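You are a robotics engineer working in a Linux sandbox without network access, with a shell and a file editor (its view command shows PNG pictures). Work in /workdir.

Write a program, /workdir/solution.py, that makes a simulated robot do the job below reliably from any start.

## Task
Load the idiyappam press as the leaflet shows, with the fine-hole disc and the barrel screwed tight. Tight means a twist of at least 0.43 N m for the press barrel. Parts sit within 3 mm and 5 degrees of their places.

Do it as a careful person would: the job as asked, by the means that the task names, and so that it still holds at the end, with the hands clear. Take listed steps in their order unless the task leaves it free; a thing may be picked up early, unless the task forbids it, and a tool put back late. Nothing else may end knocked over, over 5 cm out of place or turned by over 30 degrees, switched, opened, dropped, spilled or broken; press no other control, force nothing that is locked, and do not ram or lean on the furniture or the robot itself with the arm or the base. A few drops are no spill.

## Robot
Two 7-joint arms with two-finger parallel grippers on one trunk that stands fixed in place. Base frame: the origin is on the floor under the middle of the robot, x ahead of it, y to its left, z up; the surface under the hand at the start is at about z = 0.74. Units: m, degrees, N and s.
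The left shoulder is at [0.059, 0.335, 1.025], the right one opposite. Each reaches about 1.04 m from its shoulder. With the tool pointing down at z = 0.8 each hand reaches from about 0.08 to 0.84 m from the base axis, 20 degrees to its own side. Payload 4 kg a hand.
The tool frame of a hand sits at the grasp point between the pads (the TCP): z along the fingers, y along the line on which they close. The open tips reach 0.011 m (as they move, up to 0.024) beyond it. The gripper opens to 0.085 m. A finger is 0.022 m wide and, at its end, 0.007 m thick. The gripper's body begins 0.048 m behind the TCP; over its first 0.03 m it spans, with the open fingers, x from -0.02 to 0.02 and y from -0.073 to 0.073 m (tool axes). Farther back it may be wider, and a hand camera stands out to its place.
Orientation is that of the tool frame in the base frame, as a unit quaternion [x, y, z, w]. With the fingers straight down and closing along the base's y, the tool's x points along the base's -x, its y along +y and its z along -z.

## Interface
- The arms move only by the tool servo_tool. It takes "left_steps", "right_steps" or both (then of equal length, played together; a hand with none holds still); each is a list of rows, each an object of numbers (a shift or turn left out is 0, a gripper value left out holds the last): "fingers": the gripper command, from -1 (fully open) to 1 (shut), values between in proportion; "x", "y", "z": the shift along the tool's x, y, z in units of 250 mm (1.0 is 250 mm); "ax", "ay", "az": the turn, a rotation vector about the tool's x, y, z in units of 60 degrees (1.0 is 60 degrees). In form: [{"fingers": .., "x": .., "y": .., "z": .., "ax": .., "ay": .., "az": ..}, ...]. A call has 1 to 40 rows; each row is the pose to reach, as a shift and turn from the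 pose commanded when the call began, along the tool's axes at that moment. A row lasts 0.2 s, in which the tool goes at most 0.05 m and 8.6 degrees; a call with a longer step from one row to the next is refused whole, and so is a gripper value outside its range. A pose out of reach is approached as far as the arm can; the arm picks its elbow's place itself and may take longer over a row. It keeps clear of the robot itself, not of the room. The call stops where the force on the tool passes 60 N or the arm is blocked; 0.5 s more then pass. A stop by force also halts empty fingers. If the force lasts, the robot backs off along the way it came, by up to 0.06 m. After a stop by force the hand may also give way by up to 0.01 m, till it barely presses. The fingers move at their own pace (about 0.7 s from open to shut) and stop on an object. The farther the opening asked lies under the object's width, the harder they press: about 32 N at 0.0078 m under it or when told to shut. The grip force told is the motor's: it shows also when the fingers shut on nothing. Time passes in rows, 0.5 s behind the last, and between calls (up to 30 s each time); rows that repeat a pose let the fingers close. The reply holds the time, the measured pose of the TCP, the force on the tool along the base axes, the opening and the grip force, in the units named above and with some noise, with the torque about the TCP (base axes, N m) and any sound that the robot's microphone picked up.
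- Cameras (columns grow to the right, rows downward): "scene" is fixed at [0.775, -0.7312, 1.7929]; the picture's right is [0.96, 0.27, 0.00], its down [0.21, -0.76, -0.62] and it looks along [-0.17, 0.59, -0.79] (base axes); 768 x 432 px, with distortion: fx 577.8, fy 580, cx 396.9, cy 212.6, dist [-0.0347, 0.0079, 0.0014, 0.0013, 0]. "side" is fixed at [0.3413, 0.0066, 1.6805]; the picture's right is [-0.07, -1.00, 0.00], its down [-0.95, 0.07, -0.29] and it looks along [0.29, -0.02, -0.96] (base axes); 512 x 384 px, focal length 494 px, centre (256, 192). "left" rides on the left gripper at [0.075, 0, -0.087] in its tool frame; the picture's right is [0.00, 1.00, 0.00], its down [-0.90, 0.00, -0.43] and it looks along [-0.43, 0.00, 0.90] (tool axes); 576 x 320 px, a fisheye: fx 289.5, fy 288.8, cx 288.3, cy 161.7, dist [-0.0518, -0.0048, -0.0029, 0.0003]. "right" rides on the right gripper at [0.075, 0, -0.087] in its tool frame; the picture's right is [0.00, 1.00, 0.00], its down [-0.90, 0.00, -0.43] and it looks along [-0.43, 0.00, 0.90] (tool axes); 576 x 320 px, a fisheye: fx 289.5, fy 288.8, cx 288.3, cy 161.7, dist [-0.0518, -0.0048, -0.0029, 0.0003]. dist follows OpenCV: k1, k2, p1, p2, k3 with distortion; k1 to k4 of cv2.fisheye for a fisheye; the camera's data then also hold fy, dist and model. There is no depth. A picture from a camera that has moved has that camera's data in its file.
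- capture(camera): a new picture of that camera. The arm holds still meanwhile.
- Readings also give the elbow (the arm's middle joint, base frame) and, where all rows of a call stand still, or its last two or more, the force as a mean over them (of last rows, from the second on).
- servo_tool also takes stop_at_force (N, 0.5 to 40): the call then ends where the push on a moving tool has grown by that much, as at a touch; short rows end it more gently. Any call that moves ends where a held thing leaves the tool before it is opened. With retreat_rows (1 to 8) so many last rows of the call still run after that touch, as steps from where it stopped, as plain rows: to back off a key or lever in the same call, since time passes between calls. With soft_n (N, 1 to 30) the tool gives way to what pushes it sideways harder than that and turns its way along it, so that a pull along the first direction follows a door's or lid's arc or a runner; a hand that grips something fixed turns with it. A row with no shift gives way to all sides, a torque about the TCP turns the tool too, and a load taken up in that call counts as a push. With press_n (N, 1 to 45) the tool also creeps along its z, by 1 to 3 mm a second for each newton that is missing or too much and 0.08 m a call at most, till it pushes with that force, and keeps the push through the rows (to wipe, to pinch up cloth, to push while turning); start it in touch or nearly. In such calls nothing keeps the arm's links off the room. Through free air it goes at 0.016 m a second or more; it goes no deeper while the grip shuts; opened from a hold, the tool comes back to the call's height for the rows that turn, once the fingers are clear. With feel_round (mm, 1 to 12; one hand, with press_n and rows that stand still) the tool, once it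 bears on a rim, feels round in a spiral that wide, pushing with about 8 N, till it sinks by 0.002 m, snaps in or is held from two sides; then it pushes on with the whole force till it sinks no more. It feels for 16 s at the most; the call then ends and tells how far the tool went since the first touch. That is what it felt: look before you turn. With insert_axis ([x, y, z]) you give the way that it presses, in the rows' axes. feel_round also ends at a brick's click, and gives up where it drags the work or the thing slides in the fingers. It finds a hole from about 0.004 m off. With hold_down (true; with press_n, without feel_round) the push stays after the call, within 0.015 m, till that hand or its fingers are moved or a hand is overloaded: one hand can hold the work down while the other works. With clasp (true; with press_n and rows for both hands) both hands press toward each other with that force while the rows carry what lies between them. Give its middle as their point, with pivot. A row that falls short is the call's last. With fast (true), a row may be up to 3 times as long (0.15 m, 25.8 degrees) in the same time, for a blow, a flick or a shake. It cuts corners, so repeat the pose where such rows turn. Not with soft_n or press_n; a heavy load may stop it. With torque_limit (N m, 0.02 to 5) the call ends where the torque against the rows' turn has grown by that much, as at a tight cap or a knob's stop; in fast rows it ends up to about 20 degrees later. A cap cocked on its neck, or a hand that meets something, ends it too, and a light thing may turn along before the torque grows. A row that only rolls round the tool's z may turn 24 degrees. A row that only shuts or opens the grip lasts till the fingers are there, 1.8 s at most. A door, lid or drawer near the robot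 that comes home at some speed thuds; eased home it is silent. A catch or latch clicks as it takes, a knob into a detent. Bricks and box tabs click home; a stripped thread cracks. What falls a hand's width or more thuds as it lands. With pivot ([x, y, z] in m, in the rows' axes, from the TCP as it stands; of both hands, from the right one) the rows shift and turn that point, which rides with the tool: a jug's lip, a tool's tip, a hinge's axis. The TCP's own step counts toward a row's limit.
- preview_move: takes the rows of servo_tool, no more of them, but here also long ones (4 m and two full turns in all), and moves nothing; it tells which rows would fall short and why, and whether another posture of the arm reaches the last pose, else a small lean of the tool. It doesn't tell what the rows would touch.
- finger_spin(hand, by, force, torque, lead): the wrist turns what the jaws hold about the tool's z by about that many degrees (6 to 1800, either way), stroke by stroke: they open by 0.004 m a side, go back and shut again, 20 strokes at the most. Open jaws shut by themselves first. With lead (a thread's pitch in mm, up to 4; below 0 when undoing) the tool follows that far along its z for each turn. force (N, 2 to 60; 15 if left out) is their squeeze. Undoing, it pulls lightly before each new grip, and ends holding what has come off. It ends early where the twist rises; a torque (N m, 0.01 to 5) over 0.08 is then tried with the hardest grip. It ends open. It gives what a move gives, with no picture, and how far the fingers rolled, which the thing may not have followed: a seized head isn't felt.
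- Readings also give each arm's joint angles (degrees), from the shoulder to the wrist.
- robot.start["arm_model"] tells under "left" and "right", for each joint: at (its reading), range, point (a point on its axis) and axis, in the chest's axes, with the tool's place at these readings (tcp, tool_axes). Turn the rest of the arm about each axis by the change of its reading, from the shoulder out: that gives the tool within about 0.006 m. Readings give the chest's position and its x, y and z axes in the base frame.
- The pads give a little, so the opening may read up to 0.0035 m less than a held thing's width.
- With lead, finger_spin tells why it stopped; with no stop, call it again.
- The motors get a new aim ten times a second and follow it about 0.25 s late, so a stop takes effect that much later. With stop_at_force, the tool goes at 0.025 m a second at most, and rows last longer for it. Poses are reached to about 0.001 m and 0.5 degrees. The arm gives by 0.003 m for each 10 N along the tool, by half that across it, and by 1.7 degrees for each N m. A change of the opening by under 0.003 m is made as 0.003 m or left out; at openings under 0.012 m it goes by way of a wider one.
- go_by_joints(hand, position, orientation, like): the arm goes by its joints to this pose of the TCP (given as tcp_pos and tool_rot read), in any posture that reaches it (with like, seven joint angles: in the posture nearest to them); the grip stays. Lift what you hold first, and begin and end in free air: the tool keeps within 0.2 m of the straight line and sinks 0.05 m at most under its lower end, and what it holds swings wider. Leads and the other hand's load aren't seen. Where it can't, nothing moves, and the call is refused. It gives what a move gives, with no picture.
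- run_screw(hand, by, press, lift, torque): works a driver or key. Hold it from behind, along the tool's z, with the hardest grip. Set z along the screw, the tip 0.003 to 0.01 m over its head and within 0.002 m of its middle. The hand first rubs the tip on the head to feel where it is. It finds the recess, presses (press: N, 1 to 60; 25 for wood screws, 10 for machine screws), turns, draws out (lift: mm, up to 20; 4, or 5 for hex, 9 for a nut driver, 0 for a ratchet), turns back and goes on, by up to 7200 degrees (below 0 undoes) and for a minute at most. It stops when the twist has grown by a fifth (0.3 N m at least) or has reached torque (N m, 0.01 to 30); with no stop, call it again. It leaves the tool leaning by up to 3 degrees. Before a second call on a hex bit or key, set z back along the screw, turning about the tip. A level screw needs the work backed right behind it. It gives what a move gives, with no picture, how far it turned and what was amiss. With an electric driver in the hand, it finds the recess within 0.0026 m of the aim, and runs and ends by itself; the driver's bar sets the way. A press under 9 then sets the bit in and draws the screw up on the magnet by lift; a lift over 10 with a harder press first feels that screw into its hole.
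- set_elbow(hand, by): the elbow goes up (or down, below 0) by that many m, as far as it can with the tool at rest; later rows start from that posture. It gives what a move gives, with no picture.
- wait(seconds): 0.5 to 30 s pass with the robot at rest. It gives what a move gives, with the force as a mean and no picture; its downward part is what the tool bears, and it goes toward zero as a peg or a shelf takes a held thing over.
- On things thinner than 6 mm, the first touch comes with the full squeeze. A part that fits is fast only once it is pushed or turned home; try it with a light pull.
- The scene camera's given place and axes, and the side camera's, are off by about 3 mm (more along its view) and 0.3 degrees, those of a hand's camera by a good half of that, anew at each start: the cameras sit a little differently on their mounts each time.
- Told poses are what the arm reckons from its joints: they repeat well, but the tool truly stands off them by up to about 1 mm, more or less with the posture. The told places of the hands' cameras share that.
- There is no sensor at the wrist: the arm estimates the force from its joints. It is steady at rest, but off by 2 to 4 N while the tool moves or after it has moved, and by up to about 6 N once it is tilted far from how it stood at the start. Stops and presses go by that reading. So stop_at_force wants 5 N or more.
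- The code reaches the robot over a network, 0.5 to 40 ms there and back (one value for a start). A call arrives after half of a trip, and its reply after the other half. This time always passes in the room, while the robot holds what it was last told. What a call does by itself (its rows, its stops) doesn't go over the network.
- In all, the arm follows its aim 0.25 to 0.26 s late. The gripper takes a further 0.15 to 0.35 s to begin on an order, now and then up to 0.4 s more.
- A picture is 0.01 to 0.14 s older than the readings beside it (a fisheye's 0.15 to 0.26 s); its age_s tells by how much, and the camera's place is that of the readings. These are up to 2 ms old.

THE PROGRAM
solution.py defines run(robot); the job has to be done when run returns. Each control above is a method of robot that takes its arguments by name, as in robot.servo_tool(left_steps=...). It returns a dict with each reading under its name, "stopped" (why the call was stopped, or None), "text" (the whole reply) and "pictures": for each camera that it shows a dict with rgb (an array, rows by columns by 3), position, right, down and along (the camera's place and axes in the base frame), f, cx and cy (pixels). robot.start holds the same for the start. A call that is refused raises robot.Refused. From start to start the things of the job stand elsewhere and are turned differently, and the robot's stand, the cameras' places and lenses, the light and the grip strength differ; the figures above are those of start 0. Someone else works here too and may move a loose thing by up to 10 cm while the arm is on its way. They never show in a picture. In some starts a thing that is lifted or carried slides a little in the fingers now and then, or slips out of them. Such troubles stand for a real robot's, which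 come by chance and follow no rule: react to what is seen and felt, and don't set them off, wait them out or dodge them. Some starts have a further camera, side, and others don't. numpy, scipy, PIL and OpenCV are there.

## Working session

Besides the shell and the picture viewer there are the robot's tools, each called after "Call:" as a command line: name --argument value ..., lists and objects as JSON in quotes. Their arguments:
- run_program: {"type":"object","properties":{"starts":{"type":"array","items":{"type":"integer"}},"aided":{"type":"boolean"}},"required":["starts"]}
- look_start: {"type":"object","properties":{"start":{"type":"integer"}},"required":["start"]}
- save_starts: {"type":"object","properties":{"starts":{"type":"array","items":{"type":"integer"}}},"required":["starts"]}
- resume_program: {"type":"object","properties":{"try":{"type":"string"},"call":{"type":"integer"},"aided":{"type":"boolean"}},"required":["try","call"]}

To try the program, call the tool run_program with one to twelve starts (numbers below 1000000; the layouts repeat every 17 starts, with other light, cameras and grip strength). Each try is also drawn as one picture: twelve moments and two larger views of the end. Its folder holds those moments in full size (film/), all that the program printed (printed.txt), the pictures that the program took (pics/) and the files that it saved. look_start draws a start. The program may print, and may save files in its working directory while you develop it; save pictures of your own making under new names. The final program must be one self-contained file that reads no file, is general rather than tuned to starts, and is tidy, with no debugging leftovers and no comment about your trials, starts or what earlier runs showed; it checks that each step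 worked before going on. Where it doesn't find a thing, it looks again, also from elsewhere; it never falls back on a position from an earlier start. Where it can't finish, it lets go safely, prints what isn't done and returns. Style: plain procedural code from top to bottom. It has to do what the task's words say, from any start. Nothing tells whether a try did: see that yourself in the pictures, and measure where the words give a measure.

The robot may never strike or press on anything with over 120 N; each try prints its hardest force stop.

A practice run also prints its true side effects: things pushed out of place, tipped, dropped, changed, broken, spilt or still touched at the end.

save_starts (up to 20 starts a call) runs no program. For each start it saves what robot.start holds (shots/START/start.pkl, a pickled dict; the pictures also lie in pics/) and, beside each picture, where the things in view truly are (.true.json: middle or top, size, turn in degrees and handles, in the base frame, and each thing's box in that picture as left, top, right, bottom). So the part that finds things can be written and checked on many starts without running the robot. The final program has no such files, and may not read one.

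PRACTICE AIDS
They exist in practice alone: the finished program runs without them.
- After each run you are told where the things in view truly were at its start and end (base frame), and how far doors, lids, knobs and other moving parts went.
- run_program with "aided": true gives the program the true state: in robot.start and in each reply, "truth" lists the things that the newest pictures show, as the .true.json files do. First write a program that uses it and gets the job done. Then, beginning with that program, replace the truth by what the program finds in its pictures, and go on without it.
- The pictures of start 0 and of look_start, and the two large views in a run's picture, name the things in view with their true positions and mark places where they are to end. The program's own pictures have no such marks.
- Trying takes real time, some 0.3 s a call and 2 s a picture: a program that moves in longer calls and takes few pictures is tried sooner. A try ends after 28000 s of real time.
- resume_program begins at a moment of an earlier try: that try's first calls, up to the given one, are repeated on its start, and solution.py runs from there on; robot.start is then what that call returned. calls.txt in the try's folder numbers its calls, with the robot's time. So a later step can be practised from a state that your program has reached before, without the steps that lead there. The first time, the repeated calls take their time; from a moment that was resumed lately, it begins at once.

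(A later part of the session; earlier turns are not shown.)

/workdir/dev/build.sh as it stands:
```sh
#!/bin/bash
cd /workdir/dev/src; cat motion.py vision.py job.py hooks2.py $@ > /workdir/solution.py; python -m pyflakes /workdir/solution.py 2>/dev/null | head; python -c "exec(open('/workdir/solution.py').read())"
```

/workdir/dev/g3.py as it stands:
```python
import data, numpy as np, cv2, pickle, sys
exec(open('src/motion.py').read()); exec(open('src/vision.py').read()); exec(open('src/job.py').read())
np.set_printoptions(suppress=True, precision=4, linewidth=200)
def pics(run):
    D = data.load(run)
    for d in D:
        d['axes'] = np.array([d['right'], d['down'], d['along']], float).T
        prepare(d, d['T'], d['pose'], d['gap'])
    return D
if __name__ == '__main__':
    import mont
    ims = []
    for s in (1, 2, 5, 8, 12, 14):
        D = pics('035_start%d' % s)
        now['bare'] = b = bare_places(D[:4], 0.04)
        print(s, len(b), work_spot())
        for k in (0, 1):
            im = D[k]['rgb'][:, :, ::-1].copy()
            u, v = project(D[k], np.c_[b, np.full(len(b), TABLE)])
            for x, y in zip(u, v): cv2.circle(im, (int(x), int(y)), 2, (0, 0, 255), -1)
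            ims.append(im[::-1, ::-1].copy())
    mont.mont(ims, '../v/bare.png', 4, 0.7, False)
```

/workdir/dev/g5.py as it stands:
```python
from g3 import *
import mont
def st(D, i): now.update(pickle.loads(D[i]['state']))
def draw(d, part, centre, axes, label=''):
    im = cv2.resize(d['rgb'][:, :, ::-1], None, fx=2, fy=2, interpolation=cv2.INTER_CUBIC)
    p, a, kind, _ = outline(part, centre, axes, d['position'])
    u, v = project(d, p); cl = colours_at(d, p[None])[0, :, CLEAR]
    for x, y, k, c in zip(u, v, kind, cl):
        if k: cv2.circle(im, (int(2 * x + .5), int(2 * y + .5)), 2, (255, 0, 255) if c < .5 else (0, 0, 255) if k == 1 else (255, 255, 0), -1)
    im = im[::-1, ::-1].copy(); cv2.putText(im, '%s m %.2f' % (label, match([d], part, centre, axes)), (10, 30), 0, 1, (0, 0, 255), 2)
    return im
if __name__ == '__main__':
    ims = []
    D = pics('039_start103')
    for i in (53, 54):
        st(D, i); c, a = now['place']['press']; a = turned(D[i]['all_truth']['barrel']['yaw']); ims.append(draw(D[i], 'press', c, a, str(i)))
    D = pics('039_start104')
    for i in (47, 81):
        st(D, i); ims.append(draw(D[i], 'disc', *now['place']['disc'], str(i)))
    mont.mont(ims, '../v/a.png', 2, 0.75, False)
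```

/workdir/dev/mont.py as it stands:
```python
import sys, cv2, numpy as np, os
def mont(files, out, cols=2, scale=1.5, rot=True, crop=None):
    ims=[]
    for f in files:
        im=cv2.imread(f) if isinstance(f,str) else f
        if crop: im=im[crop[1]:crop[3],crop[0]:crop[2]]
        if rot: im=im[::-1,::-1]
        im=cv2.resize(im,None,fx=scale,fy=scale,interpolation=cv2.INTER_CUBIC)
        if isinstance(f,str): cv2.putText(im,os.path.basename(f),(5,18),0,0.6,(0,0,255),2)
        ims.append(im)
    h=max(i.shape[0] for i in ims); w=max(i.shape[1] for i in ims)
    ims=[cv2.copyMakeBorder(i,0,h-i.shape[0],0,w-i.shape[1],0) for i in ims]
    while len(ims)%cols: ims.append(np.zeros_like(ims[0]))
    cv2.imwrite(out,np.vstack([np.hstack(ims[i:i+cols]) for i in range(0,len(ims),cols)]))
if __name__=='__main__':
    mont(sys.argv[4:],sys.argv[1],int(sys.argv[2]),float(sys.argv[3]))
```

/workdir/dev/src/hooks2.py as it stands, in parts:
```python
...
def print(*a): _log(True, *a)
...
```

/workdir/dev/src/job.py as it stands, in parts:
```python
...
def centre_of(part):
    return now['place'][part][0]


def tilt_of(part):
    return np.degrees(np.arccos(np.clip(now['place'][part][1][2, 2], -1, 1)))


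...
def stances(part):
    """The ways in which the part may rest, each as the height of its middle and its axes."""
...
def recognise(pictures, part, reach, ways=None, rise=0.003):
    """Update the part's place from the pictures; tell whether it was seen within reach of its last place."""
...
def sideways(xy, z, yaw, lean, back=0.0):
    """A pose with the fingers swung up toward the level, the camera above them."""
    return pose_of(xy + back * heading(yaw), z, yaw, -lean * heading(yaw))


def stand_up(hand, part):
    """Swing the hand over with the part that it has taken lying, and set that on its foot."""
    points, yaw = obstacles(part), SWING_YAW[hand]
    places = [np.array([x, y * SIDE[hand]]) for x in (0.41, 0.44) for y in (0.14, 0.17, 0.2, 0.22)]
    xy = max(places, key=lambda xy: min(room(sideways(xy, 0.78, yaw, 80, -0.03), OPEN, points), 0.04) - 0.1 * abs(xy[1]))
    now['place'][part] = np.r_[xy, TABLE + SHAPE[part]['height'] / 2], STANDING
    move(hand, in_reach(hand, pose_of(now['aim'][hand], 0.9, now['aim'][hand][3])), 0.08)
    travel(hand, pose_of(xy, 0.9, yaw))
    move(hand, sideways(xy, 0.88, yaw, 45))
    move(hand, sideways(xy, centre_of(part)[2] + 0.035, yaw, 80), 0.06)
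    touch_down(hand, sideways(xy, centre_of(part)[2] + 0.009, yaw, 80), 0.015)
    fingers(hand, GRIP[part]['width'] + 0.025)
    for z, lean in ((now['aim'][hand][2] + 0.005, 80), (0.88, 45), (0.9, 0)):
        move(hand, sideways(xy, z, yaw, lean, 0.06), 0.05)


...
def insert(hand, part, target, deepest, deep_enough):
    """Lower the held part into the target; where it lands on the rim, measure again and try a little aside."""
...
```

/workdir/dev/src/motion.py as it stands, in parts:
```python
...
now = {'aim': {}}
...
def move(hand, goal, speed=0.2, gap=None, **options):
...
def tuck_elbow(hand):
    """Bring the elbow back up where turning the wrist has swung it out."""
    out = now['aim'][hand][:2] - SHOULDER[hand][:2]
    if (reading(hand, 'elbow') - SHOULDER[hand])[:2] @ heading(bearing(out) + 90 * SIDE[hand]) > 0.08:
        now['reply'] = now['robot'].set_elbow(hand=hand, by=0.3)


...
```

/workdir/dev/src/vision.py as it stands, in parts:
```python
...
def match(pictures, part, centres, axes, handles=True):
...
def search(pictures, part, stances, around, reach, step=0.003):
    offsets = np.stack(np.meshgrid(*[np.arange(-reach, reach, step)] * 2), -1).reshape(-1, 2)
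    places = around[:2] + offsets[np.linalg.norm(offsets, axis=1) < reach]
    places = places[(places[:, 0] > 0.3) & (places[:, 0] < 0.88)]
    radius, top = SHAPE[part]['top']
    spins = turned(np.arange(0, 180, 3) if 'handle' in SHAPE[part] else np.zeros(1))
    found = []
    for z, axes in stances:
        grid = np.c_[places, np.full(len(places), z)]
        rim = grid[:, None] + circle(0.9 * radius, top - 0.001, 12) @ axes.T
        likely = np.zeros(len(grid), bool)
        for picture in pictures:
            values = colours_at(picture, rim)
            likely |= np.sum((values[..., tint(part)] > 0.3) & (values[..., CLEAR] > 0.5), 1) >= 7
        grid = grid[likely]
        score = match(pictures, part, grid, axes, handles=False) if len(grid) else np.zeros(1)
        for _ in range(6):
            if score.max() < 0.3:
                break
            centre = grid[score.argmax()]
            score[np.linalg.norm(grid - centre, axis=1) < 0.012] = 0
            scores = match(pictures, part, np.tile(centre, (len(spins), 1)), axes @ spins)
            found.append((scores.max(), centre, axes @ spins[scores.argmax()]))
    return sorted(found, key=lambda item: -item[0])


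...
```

View /workdir/v/a.png

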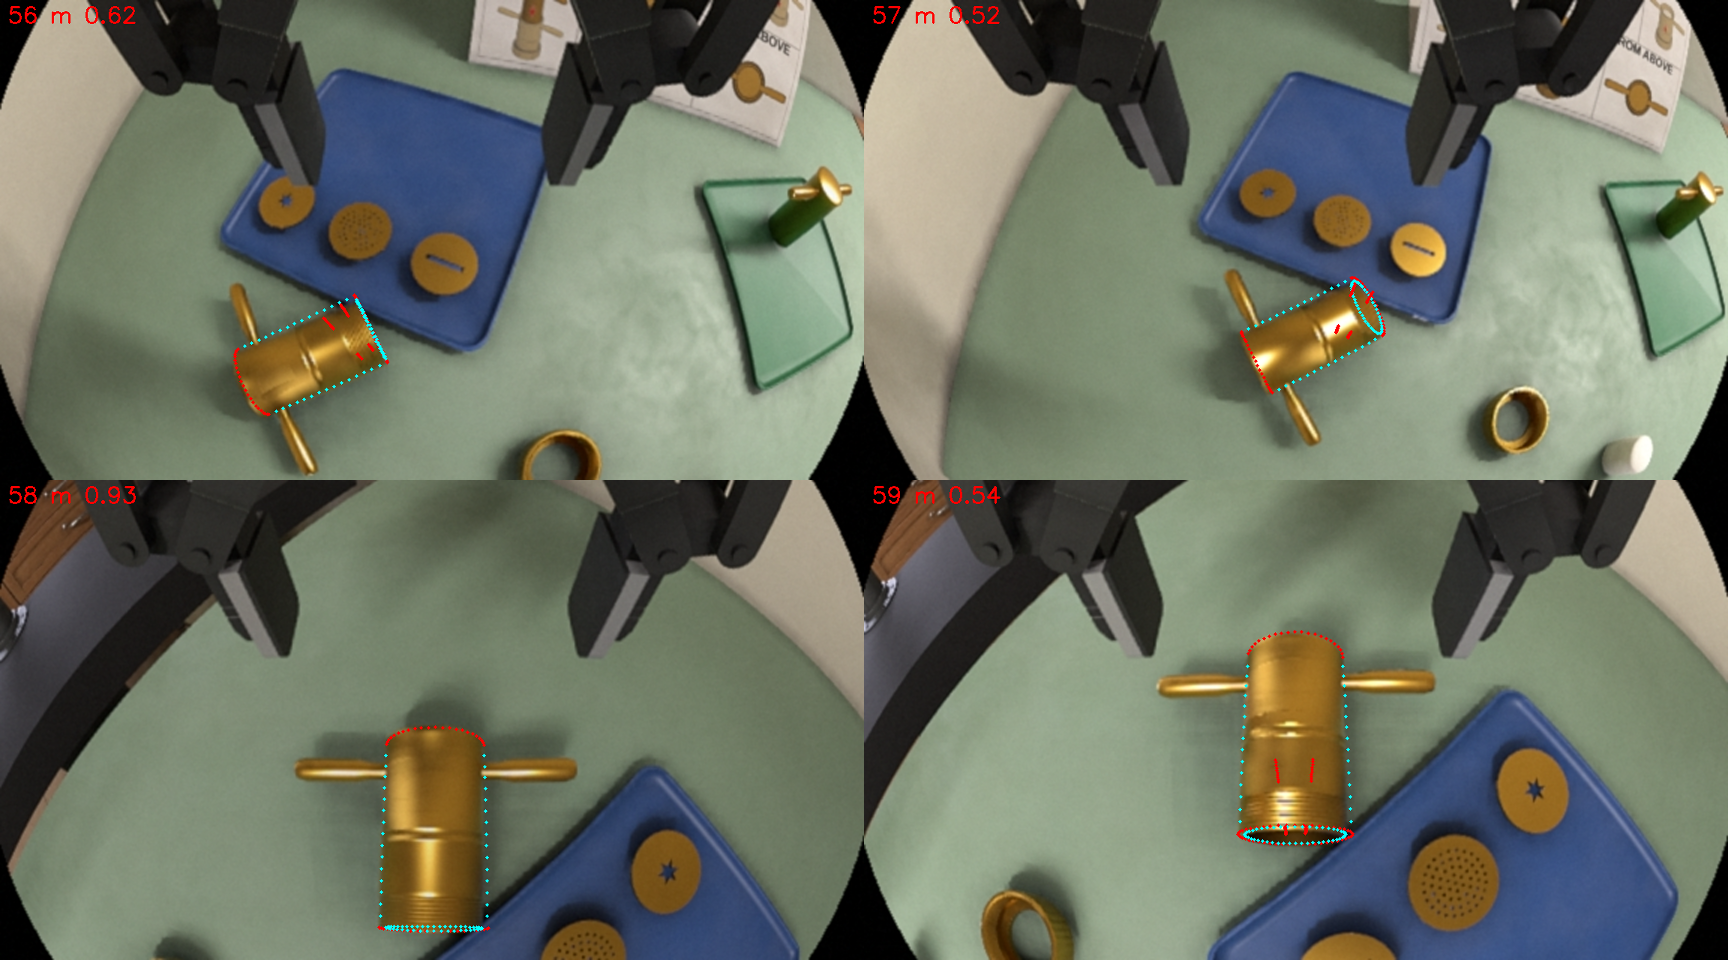

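```bash
cd /workdir/dev && python - <<'EOF'
v = open('src/vision.py').read()
v = v.replace("""            scores = match(pictures, part, np.tile(centre, (len(spins), 1)), axes @ spins)
            found.append((scores.max(), centre, axes @ spins[scores.argmax()]))
""", """            level = np.array([way for way in axes @ spins if abs(way[2, 0]) < 0.5])
            scores = match(pictures, part, np.tile(centre, (len(level), 1)), level)
            found.append((scores.max(), centre, level[scores.argmax()]))
""")
open('src/vision.py', 'w').write(v)
j = open('src/job.py').read()
j = j.replace("""    move(hand, sideways(xy, 0.88, yaw, 45))
    move(hand, sideways(xy, centre_of(part)[2] + 0.035, yaw, 80), 0.06)
""", """    for z, lean in ((0.88, 45), (0.86, 65), (centre_of(part)[2] + 0.035, 80)):
        move(hand, sideways(xy, z, yaw, lean), 0.06)
        tuck_elbow(hand)
""")
j = j.replace("for y in (0.14, 0.17, 0.2, 0.22)]", "for y in (0.14, 0.16, 0.18)]")
open('src/job.py', 'w').write(j)
EOF
python - <<'EOF'
import sys; sys.path.insert(0, '/workdir/dev')
import os; os.chdir('/workdir/dev')
from g5 import *
import glob
for run in sorted(glob.glob('../runs/04[16]_*')):
    run = os.path.basename(run); D = pics(run)
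    for i, d in enumerate(D):
        if d['tag'].startswith('hunt<exp') and D[i - 1]['tag'].startswith('hunt<exp') and not D[i - 2]['tag'].startswith('hunt<exp'):
            st(D, i); part = now['holder'][1]
            if part == 'dough': continue
            ok = recognise([D[i - 1], d], part, 0.2, stances(part)); c, a = now['place'][part]; t = d['all_truth'][part]
            print(run, i, part, ok, '%.2f' % match([D[i - 1], d], part, c, a), np.round((c - t['centre']) * 1000), round(tilt_of(part)), t['tilt'], 'other end %.2f' % match([D[i - 1], d], part, c, a * [1, -1, -1]), 'roll %.2f' % a[2, 0])
EOF
```

```text
041_start111 50 barrel True 0.81 [ 0. -2. -3.] 90 90 other end 0.52 roll 0.50
041_start111 73 plunger True 1.00 [-0.  4. -8.] 90 90 other end 0.42 roll 0.36
041_start112 50 barrel True 0.87 [ 2. -0. -3.] 0 0 other end 0.47 roll 0.00
041_start112 76 plunger True 1.00 [-0.  3. -3.] 90 90 other end 0.29 roll 0.05
041_start113 60 barrel True 0.88 [1. 1. 1.] 90 87 other end 0.44 roll 0.31
041_start113 77 plunger True 0.98 [ 2. -1. -8.] 90 90 other end 0.22 roll 0.00
041_start114 54 barrel True 0.93 [-2.  3.  1.] 90 90 other end 0.52 roll 0.21
041_start114 81 plunger True 0.94 [ 2.  1. -9.] 90 96 other end 0.39 roll 0.36
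041_start115 56 barrel True 0.84 [-3. -0.  2.] 90 90 other end 0.50 roll 0.10
041_start115 70 plunger True 1.00 [-0.  2. -5.] 90 90 other end 0.29 roll 0.05
041_start116 62 barrel True 0.89 [-3.  1.  2.] 90 90 other end 0.46 roll 0.50
041_start116 78 plunger True 0.95 [ 1.  4. -7.] 90 90 other end 0.26 roll 0.16
046_start111 64 barrel True 0.76 [ 0.  5. -7.] 0 8 other end 0.28 roll 0.00
046_start111 88 plunger True 0.89 [ 1.  2. -4.] 90 83 other end 0.28 roll 0.05
046_start113 57 barrel True 0.71 [-2.  1. -8.] 0 8 other end 0.25 roll 0.00
046_start113 78 plunger True 0.97 [ 4.  1. -7.] 90 90 other end 0.36 roll 0.00
046_start114 57 barrel True 0.76 [2. 1. 4.] 90 90 other end 0.41 roll 0.36
046_start114 75 plunger True 0.99 [ 3.  3. -5.] 90 90 other end 0.24 roll 0.41
046_start115 50 barrel True 0.94 [-3.  0.  1.] 90 90 other end 0.48 roll 0.10
046_start115 72 plunger True 0.98 [ 2.  1. -5.] 90 90 other end 0.33 roll 0.31
046_start117 60 barrel False 0.07 [57. 32.  2.] 0 60 other end 0.08 roll 0.00
046_start117 76 plunger True 1.00 [ -1.  -1. -11.] 90 96 other end 0.31 roll 0.05
046_start118 57 barrel True 0.95 [-1. -1. -2.] 90 90 other end 0.49 roll 0.21
046_start118 75 plunger True 0.98 [ 0.  2. -8.] 90 90 other end 0.31 roll 0.45
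```

```bash
cd /workdir/dev && ./build.sh
```

```text
(no output)
```

Call:
run_program --starts '[100,104,120,121,122,123,124,125,126,127,128,129]' --aided true

```text
start 100: the program ran to its end; ended at 523 s after 374 calls; force stops 0; side effects: none; picture: runs/047_start100/film.png
truly, at the start (base frame, m): press ring middle [0.684, 0.081, 0.751], turned -100.0 degrees; fine-hole disc middle [0.645, 0.326, 0.757], turned -95.0 degrees; dough roll middle [0.642, -0.075, 0.77], turned -87.0 degrees; press plunger middle [0.744, -0.11, 0.795], turned -87.0 degrees; press barrel middle [0.749, 0.317, 0.791], turned -95.0 degrees; star disc middle [0.651, 0.396, 0.757], turned -95.0 degrees; slot disc middle [0.639, 0.257, 0.757], turned -95.0 degrees; blue tray middle [0.699, 0.322, 0.748], turned -95.0 degrees; green tray middle [0.699, -0.112, 0.745], turned -87.0 degrees
truly, at the end (base frame, m): press ring middle [0.452, -0.003, 0.751], turned 133.0 degrees; fine-hole disc middle [0.451, -0.003, 0.745], turned 167.0 degrees; dough roll middle [0.451, -0.006, 0.772], turned -95.0 degrees; press plunger middle [0.451, -0.003, 0.849], turned -50.0 degrees; press barrel middle [0.452, -0.003, 0.794], turned 130.0 degrees; slot disc middle [0.639, 0.257, 0.757], turned -95.0 degrees; star disc middle [0.651, 0.396, 0.757], turned -95.0 degrees; blue tray middle [0.699, 0.322, 0.748], turned -95.0 degrees; green tray middle [0.699, -0.112, 0.745], turned -87.0 degrees
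TWIST 0.86
The press is loaded.
END 523 s, 374 calls, 94 pictures

start 104: the program ran to its end; ended at 501 s after 369 calls; force stops 0; side effects: none; picture: runs/047_start104/film.png
truly, at the start (base frame, m): press ring middle [0.597, 0.052, 0.751], turned -105.0 degrees; fine-hole disc middle [0.566, 0.242, 0.757], turned -91.0 degrees; dough roll middle [0.559, -0.142, 0.77], turned -92.0 degrees; press plunger middle [0.657, -0.186, 0.795], turned -92.0 degrees; press barrel middle [0.671, 0.24, 0.791], turned -91.0 degrees; slot disc middle [0.564, 0.172, 0.757], turned -91.0 degrees; green tray middle [0.612, -0.185, 0.745], turned -92.0 degrees; star disc middle [0.567, 0.312, 0.757], turned -91.0 degrees; blue tray middle [0.621, 0.241, 0.748], turned -91.0 degrees; leaflet middle [0.866, 0.045, 0.873], turned -94.0 degrees
truly, at the end (base frame, m): press ring middle [0.45, -0.002, 0.751], turned 115.0 degrees; fine-hole disc middle [0.451, -0.002, 0.745], turned 157.0 degrees; dough roll middle [0.451, -0.001, 0.772], turned -93.0 degrees; press plunger middle [0.45, -0.002, 0.849], turned -63.0 degrees; press barrel middle [0.45, -0.002, 0.794], turned 117.0 degrees; star disc middle [0.567, 0.312, 0.757], turned -91.0 degrees; slot disc middle [0.564, 0.172, 0.757], turned -91.0 degrees; blue tray middle [0.621, 0.241, 0.748], turned -91.0 degrees; green tray middle [0.612, -0.185, 0.745], turned -92.0 degrees
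!39 l shift_held<carry<set_ring stopped in row 4 (left hand): the held thing left the tool; the comman []
LOST 8 ring gap 0.02 {'centre': [0.575, 0.044, 0.751], 'tilt': 0}
  39.4 call 26 put_down left ring from set_ring
TWIST 0.79
The press is loaded.
END 501 s, 369 calls, 92 pictures

start 120: the program ran to its end; ended at 475 s after 352 calls; force stops 0; side effects: none; picture: runs/047_start120/film.png
truly, at the start (base frame, m): press ring middle [0.598, -0.039, 0.751], turned -112.0 degrees; fine-hole disc middle [0.551, 0.213, 0.757], turned -95.0 degrees; dough roll middle [0.561, -0.189, 0.77], turned -102.0 degrees; press plunger middle [0.65, -0.248, 0.795], turned -102.0 degrees; press barrel middle [0.656, 0.203, 0.791], turned -95.0 degrees; slot disc middle [0.545, 0.143, 0.757], turned -95.0 degrees; star disc middle [0.557, 0.282, 0.757], turned -95.0 degrees; blue tray middle [0.606, 0.208, 0.748], turned -95.0 degrees; green tray middle [0.606, -0.239, 0.745], turned -102.0 degrees; leaflet middle [0.856, -0.051, 0.873], turned -91.0 degrees
truly, at the end (base frame, m): press ring middle [0.45, 0.003, 0.751], turned 108.0 degrees; fine-hole disc middle [0.45, 0.003, 0.745], turned 158.0 degrees; dough roll middle [0.449, 0.004, 0.772], turned -101.0 degrees; press plunger middle [0.449, 0.004, 0.849], turned -61.0 degrees; press barrel middle [0.45, 0.003, 0.794], turned 118.0 degrees; star disc middle [0.558, 0.282, 0.757], turned -95.0 degrees; slot disc middle [0.545, 0.143, 0.757], turned -95.0 degrees; green tray middle [0.606, -0.239, 0.745], turned -102.0 degrees; blue tray middle [0.606, 0.208, 0.748], turned -95.0 degrees
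TWIST 0.7
The press is loaded.
END 475 s, 352 calls, 89 pictures

start 121: the program ran to its end; ended at 525 s after 382 calls; force stops 0; side effects: none; picture: runs/047_start121/film.png
truly, at the start (base frame, m): press ring middle [0.597, 0.052, 0.751], turned -105.0 degrees; fine-hole disc middle [0.566, 0.242, 0.757], turned -91.0 degrees; dough roll middle [0.559, -0.142, 0.77], turned -92.0 degrees; press plunger middle [0.657, -0.186, 0.795], turned -92.0 degrees; press barrel middle [0.671, 0.24, 0.791], turned -91.0 degrees; star disc middle [0.567, 0.312, 0.757], turned -91.0 degrees; slot disc middle [0.564, 0.172, 0.757], turned -91.0 degrees; blue tray middle [0.621, 0.241, 0.748], turned -91.0 degrees; green tray middle [0.612, -0.184, 0.745], turned -92.0 degrees
truly, at the end (base frame, m): press ring middle [0.448, 0.002, 0.751], turned 113.0 degrees; fine-hole disc middle [0.448, 0.002, 0.745], turned 156.0 degrees; dough roll middle [0.448, 0.003, 0.772], turned -93.0 degrees; press plunger middle [0.448, 0.002, 0.849], turned -62.0 degrees; press barrel middle [0.448, 0.002, 0.794], turned 116.0 degrees; star disc middle [0.566, 0.312, 0.757], turned -91.0 degrees; slot disc middle [0.564, 0.172, 0.757], turned -91.0 degrees; blue tray middle [0.62, 0.241, 0.748], turned -91.0 degrees; green tray middle [0.612, -0.184, 0.745], turned -92.0 degrees
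HELD 38 barrel False [0.6703 0.2402 0.7894] err [-0.7  0.2 -1.6] foot err [-0.5  0.4] yaw err 0.4 tilt 0.3/0 m 0.94 off [-0.6  0.7 55.6]
 143.6 call 116 put_down left barrel from load<load_barrel
 151.9 call 123 hunt left barrel from load<load_barrel
TWIST 0.74
The press is loaded.
END 525 s, 382 calls, 94 pictures

start 122: the program ran to its end; ended at 563 s after 430 calls; force stops 0; side effects: none; picture: runs/047_start122/film.png
truly, at the start (base frame, m): press ring middle [0.652, -0.071, 0.751], turned -88.0 degrees; fine-hole disc middle [0.593, 0.16, 0.757], turned -88.0 degrees; dough roll middle [0.603, -0.259, 0.77], turned -95.0 degrees; press plunger middle [0.699, -0.308, 0.795], turned -95.0 degrees; press barrel middle [0.698, 0.163, 0.791], turned -88.0 degrees; slot disc middle [0.595, 0.09, 0.757], turned -88.0 degrees; star disc middle [0.59, 0.23, 0.757], turned -88.0 degrees; blue tray middle [0.648, 0.162, 0.748], turned -88.0 degrees; green tray middle [0.654, -0.304, 0.745], turned -95.0 degrees
truly, at the end (base frame, m): press ring middle [0.449, -0.004, 0.751], turned 137.0 degrees; fine-hole disc middle [0.45, -0.004, 0.745], turned 165.0 degrees; dough roll middle [0.449, -0.004, 0.772], turned -93.0 degrees; press plunger middle [0.449, -0.004, 0.849], turned -59.0 degrees; press barrel middle [0.449, -0.004, 0.794], turned 120.0 degrees; star disc middle [0.59, 0.23, 0.757], turned -88.0 degrees; green tray middle [0.654, -0.304, 0.745], turned -95.0 degrees; blue tray middle [0.648, 0.162, 0.748], turned -88.0 degrees; slot disc middle [0.595, 0.09, 0.757], turned -88.0 degrees
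!36 r shift_held<carry<set_ring stopped in row 4 (right hand): the held thing left the tool; the comma []
LOST 7 ring gap 0.0476 {'centre': [0.652, -0.071, 0.751], 'tilt': 0}
  36.4 call 24 put_down right ring from set_ring
HELD 42 barrel False [0.6983 0.1622 0.7906] err [ 0.3 -0.8 -1.4] foot err [ 0.4 -0.7] yaw err 0.3 tilt 0.2/0 m 0.94 off [-0.4  0.1 51.5]
 148.9 call 131 put_down left barrel from load<load_barrel
 157.5 call 138 hunt left barrel from load<load_barrel
HELD 50 barrel False [0.6446 0.1574 0.7907] err [ 0.6 -0.6 -1.3] foot err [ 1.  -0.6] yaw err 0.1 tilt 0.5/0 m 0.92 off [ 0.9 -0.4 51.3]
 180.7 call 157 put_down left barrel from load<load_barrel
 193.7 call 168 hunt left barrel from load<load_barrel
TWIST 0.94
The press is loaded.
END 563 s, 430 calls, 115 pictures

start 123: the program ran to its end; ended at 483 s after 351 calls; force stops 0; side effects: none; picture: runs/047_start123/film.png
truly, at the start (base frame, m): press ring middle [0.645, 0.004, 0.751], turned -89.0 degrees; fine-hole disc middle [0.602, 0.178, 0.757], turned -80.0 degrees; dough roll middle [0.603, -0.19, 0.77], turned -88.0 degrees; press plunger middle [0.704, -0.226, 0.795], turned -88.0 degrees; press barrel middle [0.705, 0.196, 0.791], turned -80.0 degrees; green tray middle [0.659, -0.228, 0.745], turned -88.0 degrees; star disc middle [0.59, 0.247, 0.757], turned -80.0 degrees; slot disc middle [0.614, 0.109, 0.757], turned -80.0 degrees; blue tray middle [0.656, 0.187, 0.748], turned -80.0 degrees
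truly, at the end (base frame, m): press ring middle [0.457, -0.008, 0.751], turned 137.0 degrees; fine-hole disc middle [0.456, -0.009, 0.745], turned 165.0 degrees; dough roll middle [0.456, -0.011, 0.772], turned -96.0 degrees; press plunger middle [0.457, -0.009, 0.849], turned -57.0 degrees; press barrel middle [0.457, -0.008, 0.794], turned 122.0 degrees; star disc middle [0.59, 0.247, 0.757], turned -80.0 degrees; green tray middle [0.659, -0.228, 0.745], turned -88.0 degrees; blue tray middle [0.656, 0.187, 0.748], turned -80.0 degrees; slot disc middle [0.614, 0.109, 0.757], turned -80.0 degrees
TWIST 0.97
The press is loaded.
END 483 s, 351 calls, 89 pictures

start 124: the program ran to its end; ended at 515 s after 381 calls; force stops 0; side effects: press dough broken; picture: runs/047_start124/film.png
truly, at the start (base frame, m): press ring middle [0.645, 0.0, 0.751], turned -82.0 degrees; fine-hole disc middle [0.596, 0.191, 0.757], turned -76.0 degrees; dough roll middle [0.612, -0.196, 0.77], turned -88.0 degrees; press plunger middle [0.714, -0.232, 0.795], turned -88.0 degrees; press barrel middle [0.698, 0.216, 0.791], turned -76.0 degrees; green tray middle [0.669, -0.234, 0.745], turned -88.0 degrees; star disc middle [0.579, 0.259, 0.757], turned -76.0 degrees; slot disc middle [0.613, 0.123, 0.757], turned -76.0 degrees; blue tray middle [0.649, 0.204, 0.748], turned -76.0 degrees
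truly, at the end (base frame, m): press ring middle [0.455, -0.012, 0.751], turned 137.0 degrees; fine-hole disc middle [0.455, -0.012, 0.745], turned 156.0 degrees; dough roll middle [0.454, -0.01, 0.771], turned -75.0 degrees; press plunger middle [0.455, -0.012, 0.846], turned -62.0 degrees; press barrel middle [0.455, -0.012, 0.794], turned 117.0 degrees; star disc middle [0.579, 0.259, 0.757], turned -76.0 degrees; blue tray middle [0.649, 0.204, 0.748], turned -76.0 degrees; slot disc middle [0.613, 0.123, 0.757], turned -76.0 degrees; green tray middle [0.669, -0.234, 0.745], turned -88.0 degrees
TWIST 0.76
 393.7 call 269 hunt right dough from pick<load<load_dough
The press is loaded.
END 515 s, 381 calls, 95 pictures

start 125: the program ran to its end; ended at 496 s after 377 calls; force stops 0; side effects: none; picture: runs/047_start125/film.png
truly, at the start (base frame, m): press ring middle [0.711, -0.038, 0.751], turned -109.0 degrees; fine-hole disc middle [0.65, 0.216, 0.757], turned -105.0 degrees; dough roll middle [0.667, -0.18, 0.77], turned -93.0 degrees; press plunger middle [0.765, -0.226, 0.795], turned -93.0 degrees; press barrel middle [0.751, 0.189, 0.791], turned -105.0 degrees; slot disc middle [0.631, 0.148, 0.757], turned -105.0 degrees; star disc middle [0.668, 0.284, 0.757], turned -105.0 degrees; green tray middle [0.72, -0.224, 0.745], turned -93.0 degrees; blue tray middle [0.703, 0.202, 0.748], turned -105.0 degrees
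truly, at the end (base frame, m): press ring middle [0.469, -0.012, 0.751], turned 133.0 degrees; fine-hole disc middle [0.469, -0.013, 0.745], turned 93.0 degrees; dough roll middle [0.469, -0.01, 0.772], turned -93.0 degrees; press plunger middle [0.468, -0.012, 0.849], turned -55.0 degrees; press barrel middle [0.469, -0.012, 0.794], turned 123.0 degrees; star disc middle [0.668, 0.284, 0.757], turned -105.0 degrees; slot disc middle [0.631, 0.148, 0.757], turned -105.0 degrees; blue tray middle [0.703, 0.202, 0.748], turned -105.0 degrees; green tray middle [0.72, -0.224, 0.745], turned -93.0 degrees
  26.9 call 18 hunt right ring from pick<set_ring
TWIST 0.92
The press is loaded.
END 496 s, 377 calls, 100 pictures

start 126: the program ran to its end; ended at 508 s after 379 calls; force stops 0; side effects: none; picture: runs/047_start126/film.png
truly, at the start (base frame, m): press ring middle [0.577, -0.037, 0.751], turned -115.0 degrees; fine-hole disc middle [0.556, 0.187, 0.757], turned -87.0 degrees; dough roll middle [0.564, -0.188, 0.77], turned -100.0 degrees; press plunger middle [0.656, -0.244, 0.795], turned -100.0 degrees; press barrel middle [0.66, 0.192, 0.791], turned -87.0 degrees; slot disc middle [0.559, 0.117, 0.757], turned -87.0 degrees; star disc middle [0.552, 0.257, 0.757], turned -87.0 degrees; blue tray middle [0.61, 0.19, 0.748], turned -87.0 degrees; green tray middle [0.612, -0.237, 0.745], turned -100.0 degrees
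truly, at the end (base frame, m): press ring middle [0.457, 0.002, 0.751], turned 113.0 degrees; fine-hole disc middle [0.457, 0.001, 0.745], turned 164.0 degrees; dough roll middle [0.457, 0.003, 0.772], turned -91.0 degrees; press plunger middle [0.457, 0.002, 0.849], turned -58.0 degrees; press barrel middle [0.457, 0.002, 0.794], turned 120.0 degrees; star disc middle [0.552, 0.257, 0.757], turned -87.0 degrees; green tray middle [0.612, -0.237, 0.745], turned -100.0 degrees; blue tray middle [0.611, 0.19, 0.748], turned -87.0 degrees; slot disc middle [0.559, 0.117, 0.757], turned -87.0 degrees
  32.6 call 20 hunt right ring from pick<set_ring
  98.0 call 78 hunt left disc from find<pick<load<load_disc
TWIST 0.91
The press is loaded.
END 508 s, 379 calls, 94 pictures

start 127: the program ran to its end; ended at 486 s after 356 calls; force stops 0; side effects: none; picture: runs/047_start127/film.png
truly, at the start (base frame, m): press ring middle [0.66, -0.072, 0.751], turned -95.0 degrees; fine-hole disc middle [0.59, 0.14, 0.757], turned -97.0 degrees; dough roll middle [0.603, -0.249, 0.77], turned -91.0 degrees; press plunger middle [0.702, -0.29, 0.795], turned -91.0 degrees; press barrel middle [0.694, 0.128, 0.791], turned -97.0 degrees; green tray middle [0.657, -0.29, 0.745], turned -91.0 degrees; slot disc middle [0.581, 0.071, 0.757], turned -97.0 degrees; star disc middle [0.598, 0.21, 0.757], turned -97.0 degrees; blue tray middle [0.644, 0.134, 0.748], turned -97.0 degrees
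truly, at the end (base frame, m): press ring middle [0.451, 0.004, 0.751], turned 135.0 degrees; fine-hole disc middle [0.451, 0.004, 0.745], turned 93.0 degrees; dough roll middle [0.451, 0.004, 0.772], turned -93.0 degrees; press plunger middle [0.451, 0.003, 0.849], turned -49.0 degrees; press barrel middle [0.451, 0.004, 0.794], turned 129.0 degrees; star disc middle [0.598, 0.21, 0.757], turned -97.0 degrees; green tray middle [0.657, -0.29, 0.745], turned -91.0 degrees; slot disc middle [0.581, 0.071, 0.757], turned -97.0 degrees; blue tray middle [0.644, 0.134, 0.748], turned -97.0 degrees
TWIST 0.88
The press is loaded.
END 486 s, 356 calls, 94 pictures

start 128: the program ran to its end; ended at 472 s after 350 calls; force stops 0; side effects: none; picture: runs/047_start128/film.png
truly, at the start (base frame, m): press ring middle [0.652, 0.046, 0.751], turned -77.0 degrees; fine-hole disc middle [0.607, 0.253, 0.757], turned -86.0 degrees; dough roll middle [0.612, -0.149, 0.77], turned -101.0 degrees; press plunger middle [0.702, -0.208, 0.795], turned -101.0 degrees; press barrel middle [0.712, 0.261, 0.791], turned -86.0 degrees; slot disc middle [0.613, 0.184, 0.757], turned -86.0 degrees; green tray middle [0.658, -0.199, 0.745], turned -101.0 degrees; star disc middle [0.602, 0.323, 0.757], turned -86.0 degrees; blue tray middle [0.662, 0.257, 0.748], turned -86.0 degrees
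truly, at the end (base frame, m): press ring middle [0.458, -0.006, 0.751], turned 152.0 degrees; fine-hole disc middle [0.457, -0.007, 0.745], turned 166.0 degrees; dough roll middle [0.457, -0.006, 0.772], turned -102.0 degrees; press plunger middle [0.457, -0.006, 0.849], turned -52.0 degrees; press barrel middle [0.458, -0.006, 0.794], turned 126.0 degrees; star disc middle [0.602, 0.323, 0.757], turned -86.0 degrees; slot disc middle [0.613, 0.184, 0.757], turned -86.0 degrees; blue tray middle [0.663, 0.257, 0.748], turned -86.0 degrees; green tray middle [0.658, -0.199, 0.745], turned -101.0 degrees
TWIST 0.95
The press is loaded.
END 472 s, 350 calls, 90 pictures

start 129: the program ran to its end; ended at 483 s after 364 calls; force stops 0; side effects: none; picture: runs/047_start129/film.png
truly, at the start (base frame, m): press ring middle [0.696, -0.036, 0.751], turned -84.0 degrees; fine-hole disc middle [0.658, 0.185, 0.757], turned -83.0 degrees; dough roll middle [0.668, -0.196, 0.77], turned -91.0 degrees; press plunger middle [0.767, -0.237, 0.795], turned -91.0 degrees; press barrel middle [0.762, 0.198, 0.791], turned -83.0 degrees; star disc middle [0.649, 0.254, 0.757], turned -83.0 degrees; slot disc middle [0.666, 0.115, 0.757], turned -83.0 degrees; blue tray middle [0.712, 0.192, 0.748], turned -83.0 degrees
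truly, at the end (base frame, m): press ring middle [0.464, -0.012, 0.751], turned 131.0 degrees; fine-hole disc middle [0.465, -0.012, 0.745], turned 154.0 degrees; dough roll middle [0.462, -0.012, 0.772], turned -93.0 degrees; press plunger middle [0.464, -0.012, 0.849], turned -65.0 degrees; press barrel middle [0.464, -0.012, 0.794], turned 114.0 degrees; star disc middle [0.649, 0.254, 0.757], turned -83.0 degrees; slot disc middle [0.666, 0.115, 0.757], turned -83.0 degrees; green tray middle [0.722, -0.236, 0.745], turned -91.0 degrees; blue tray middle [0.712, 0.192, 0.748], turned -83.0 degrees
TWIST 0.76
The press is loaded.
END 483 s, 364 calls, 95 pictures
```

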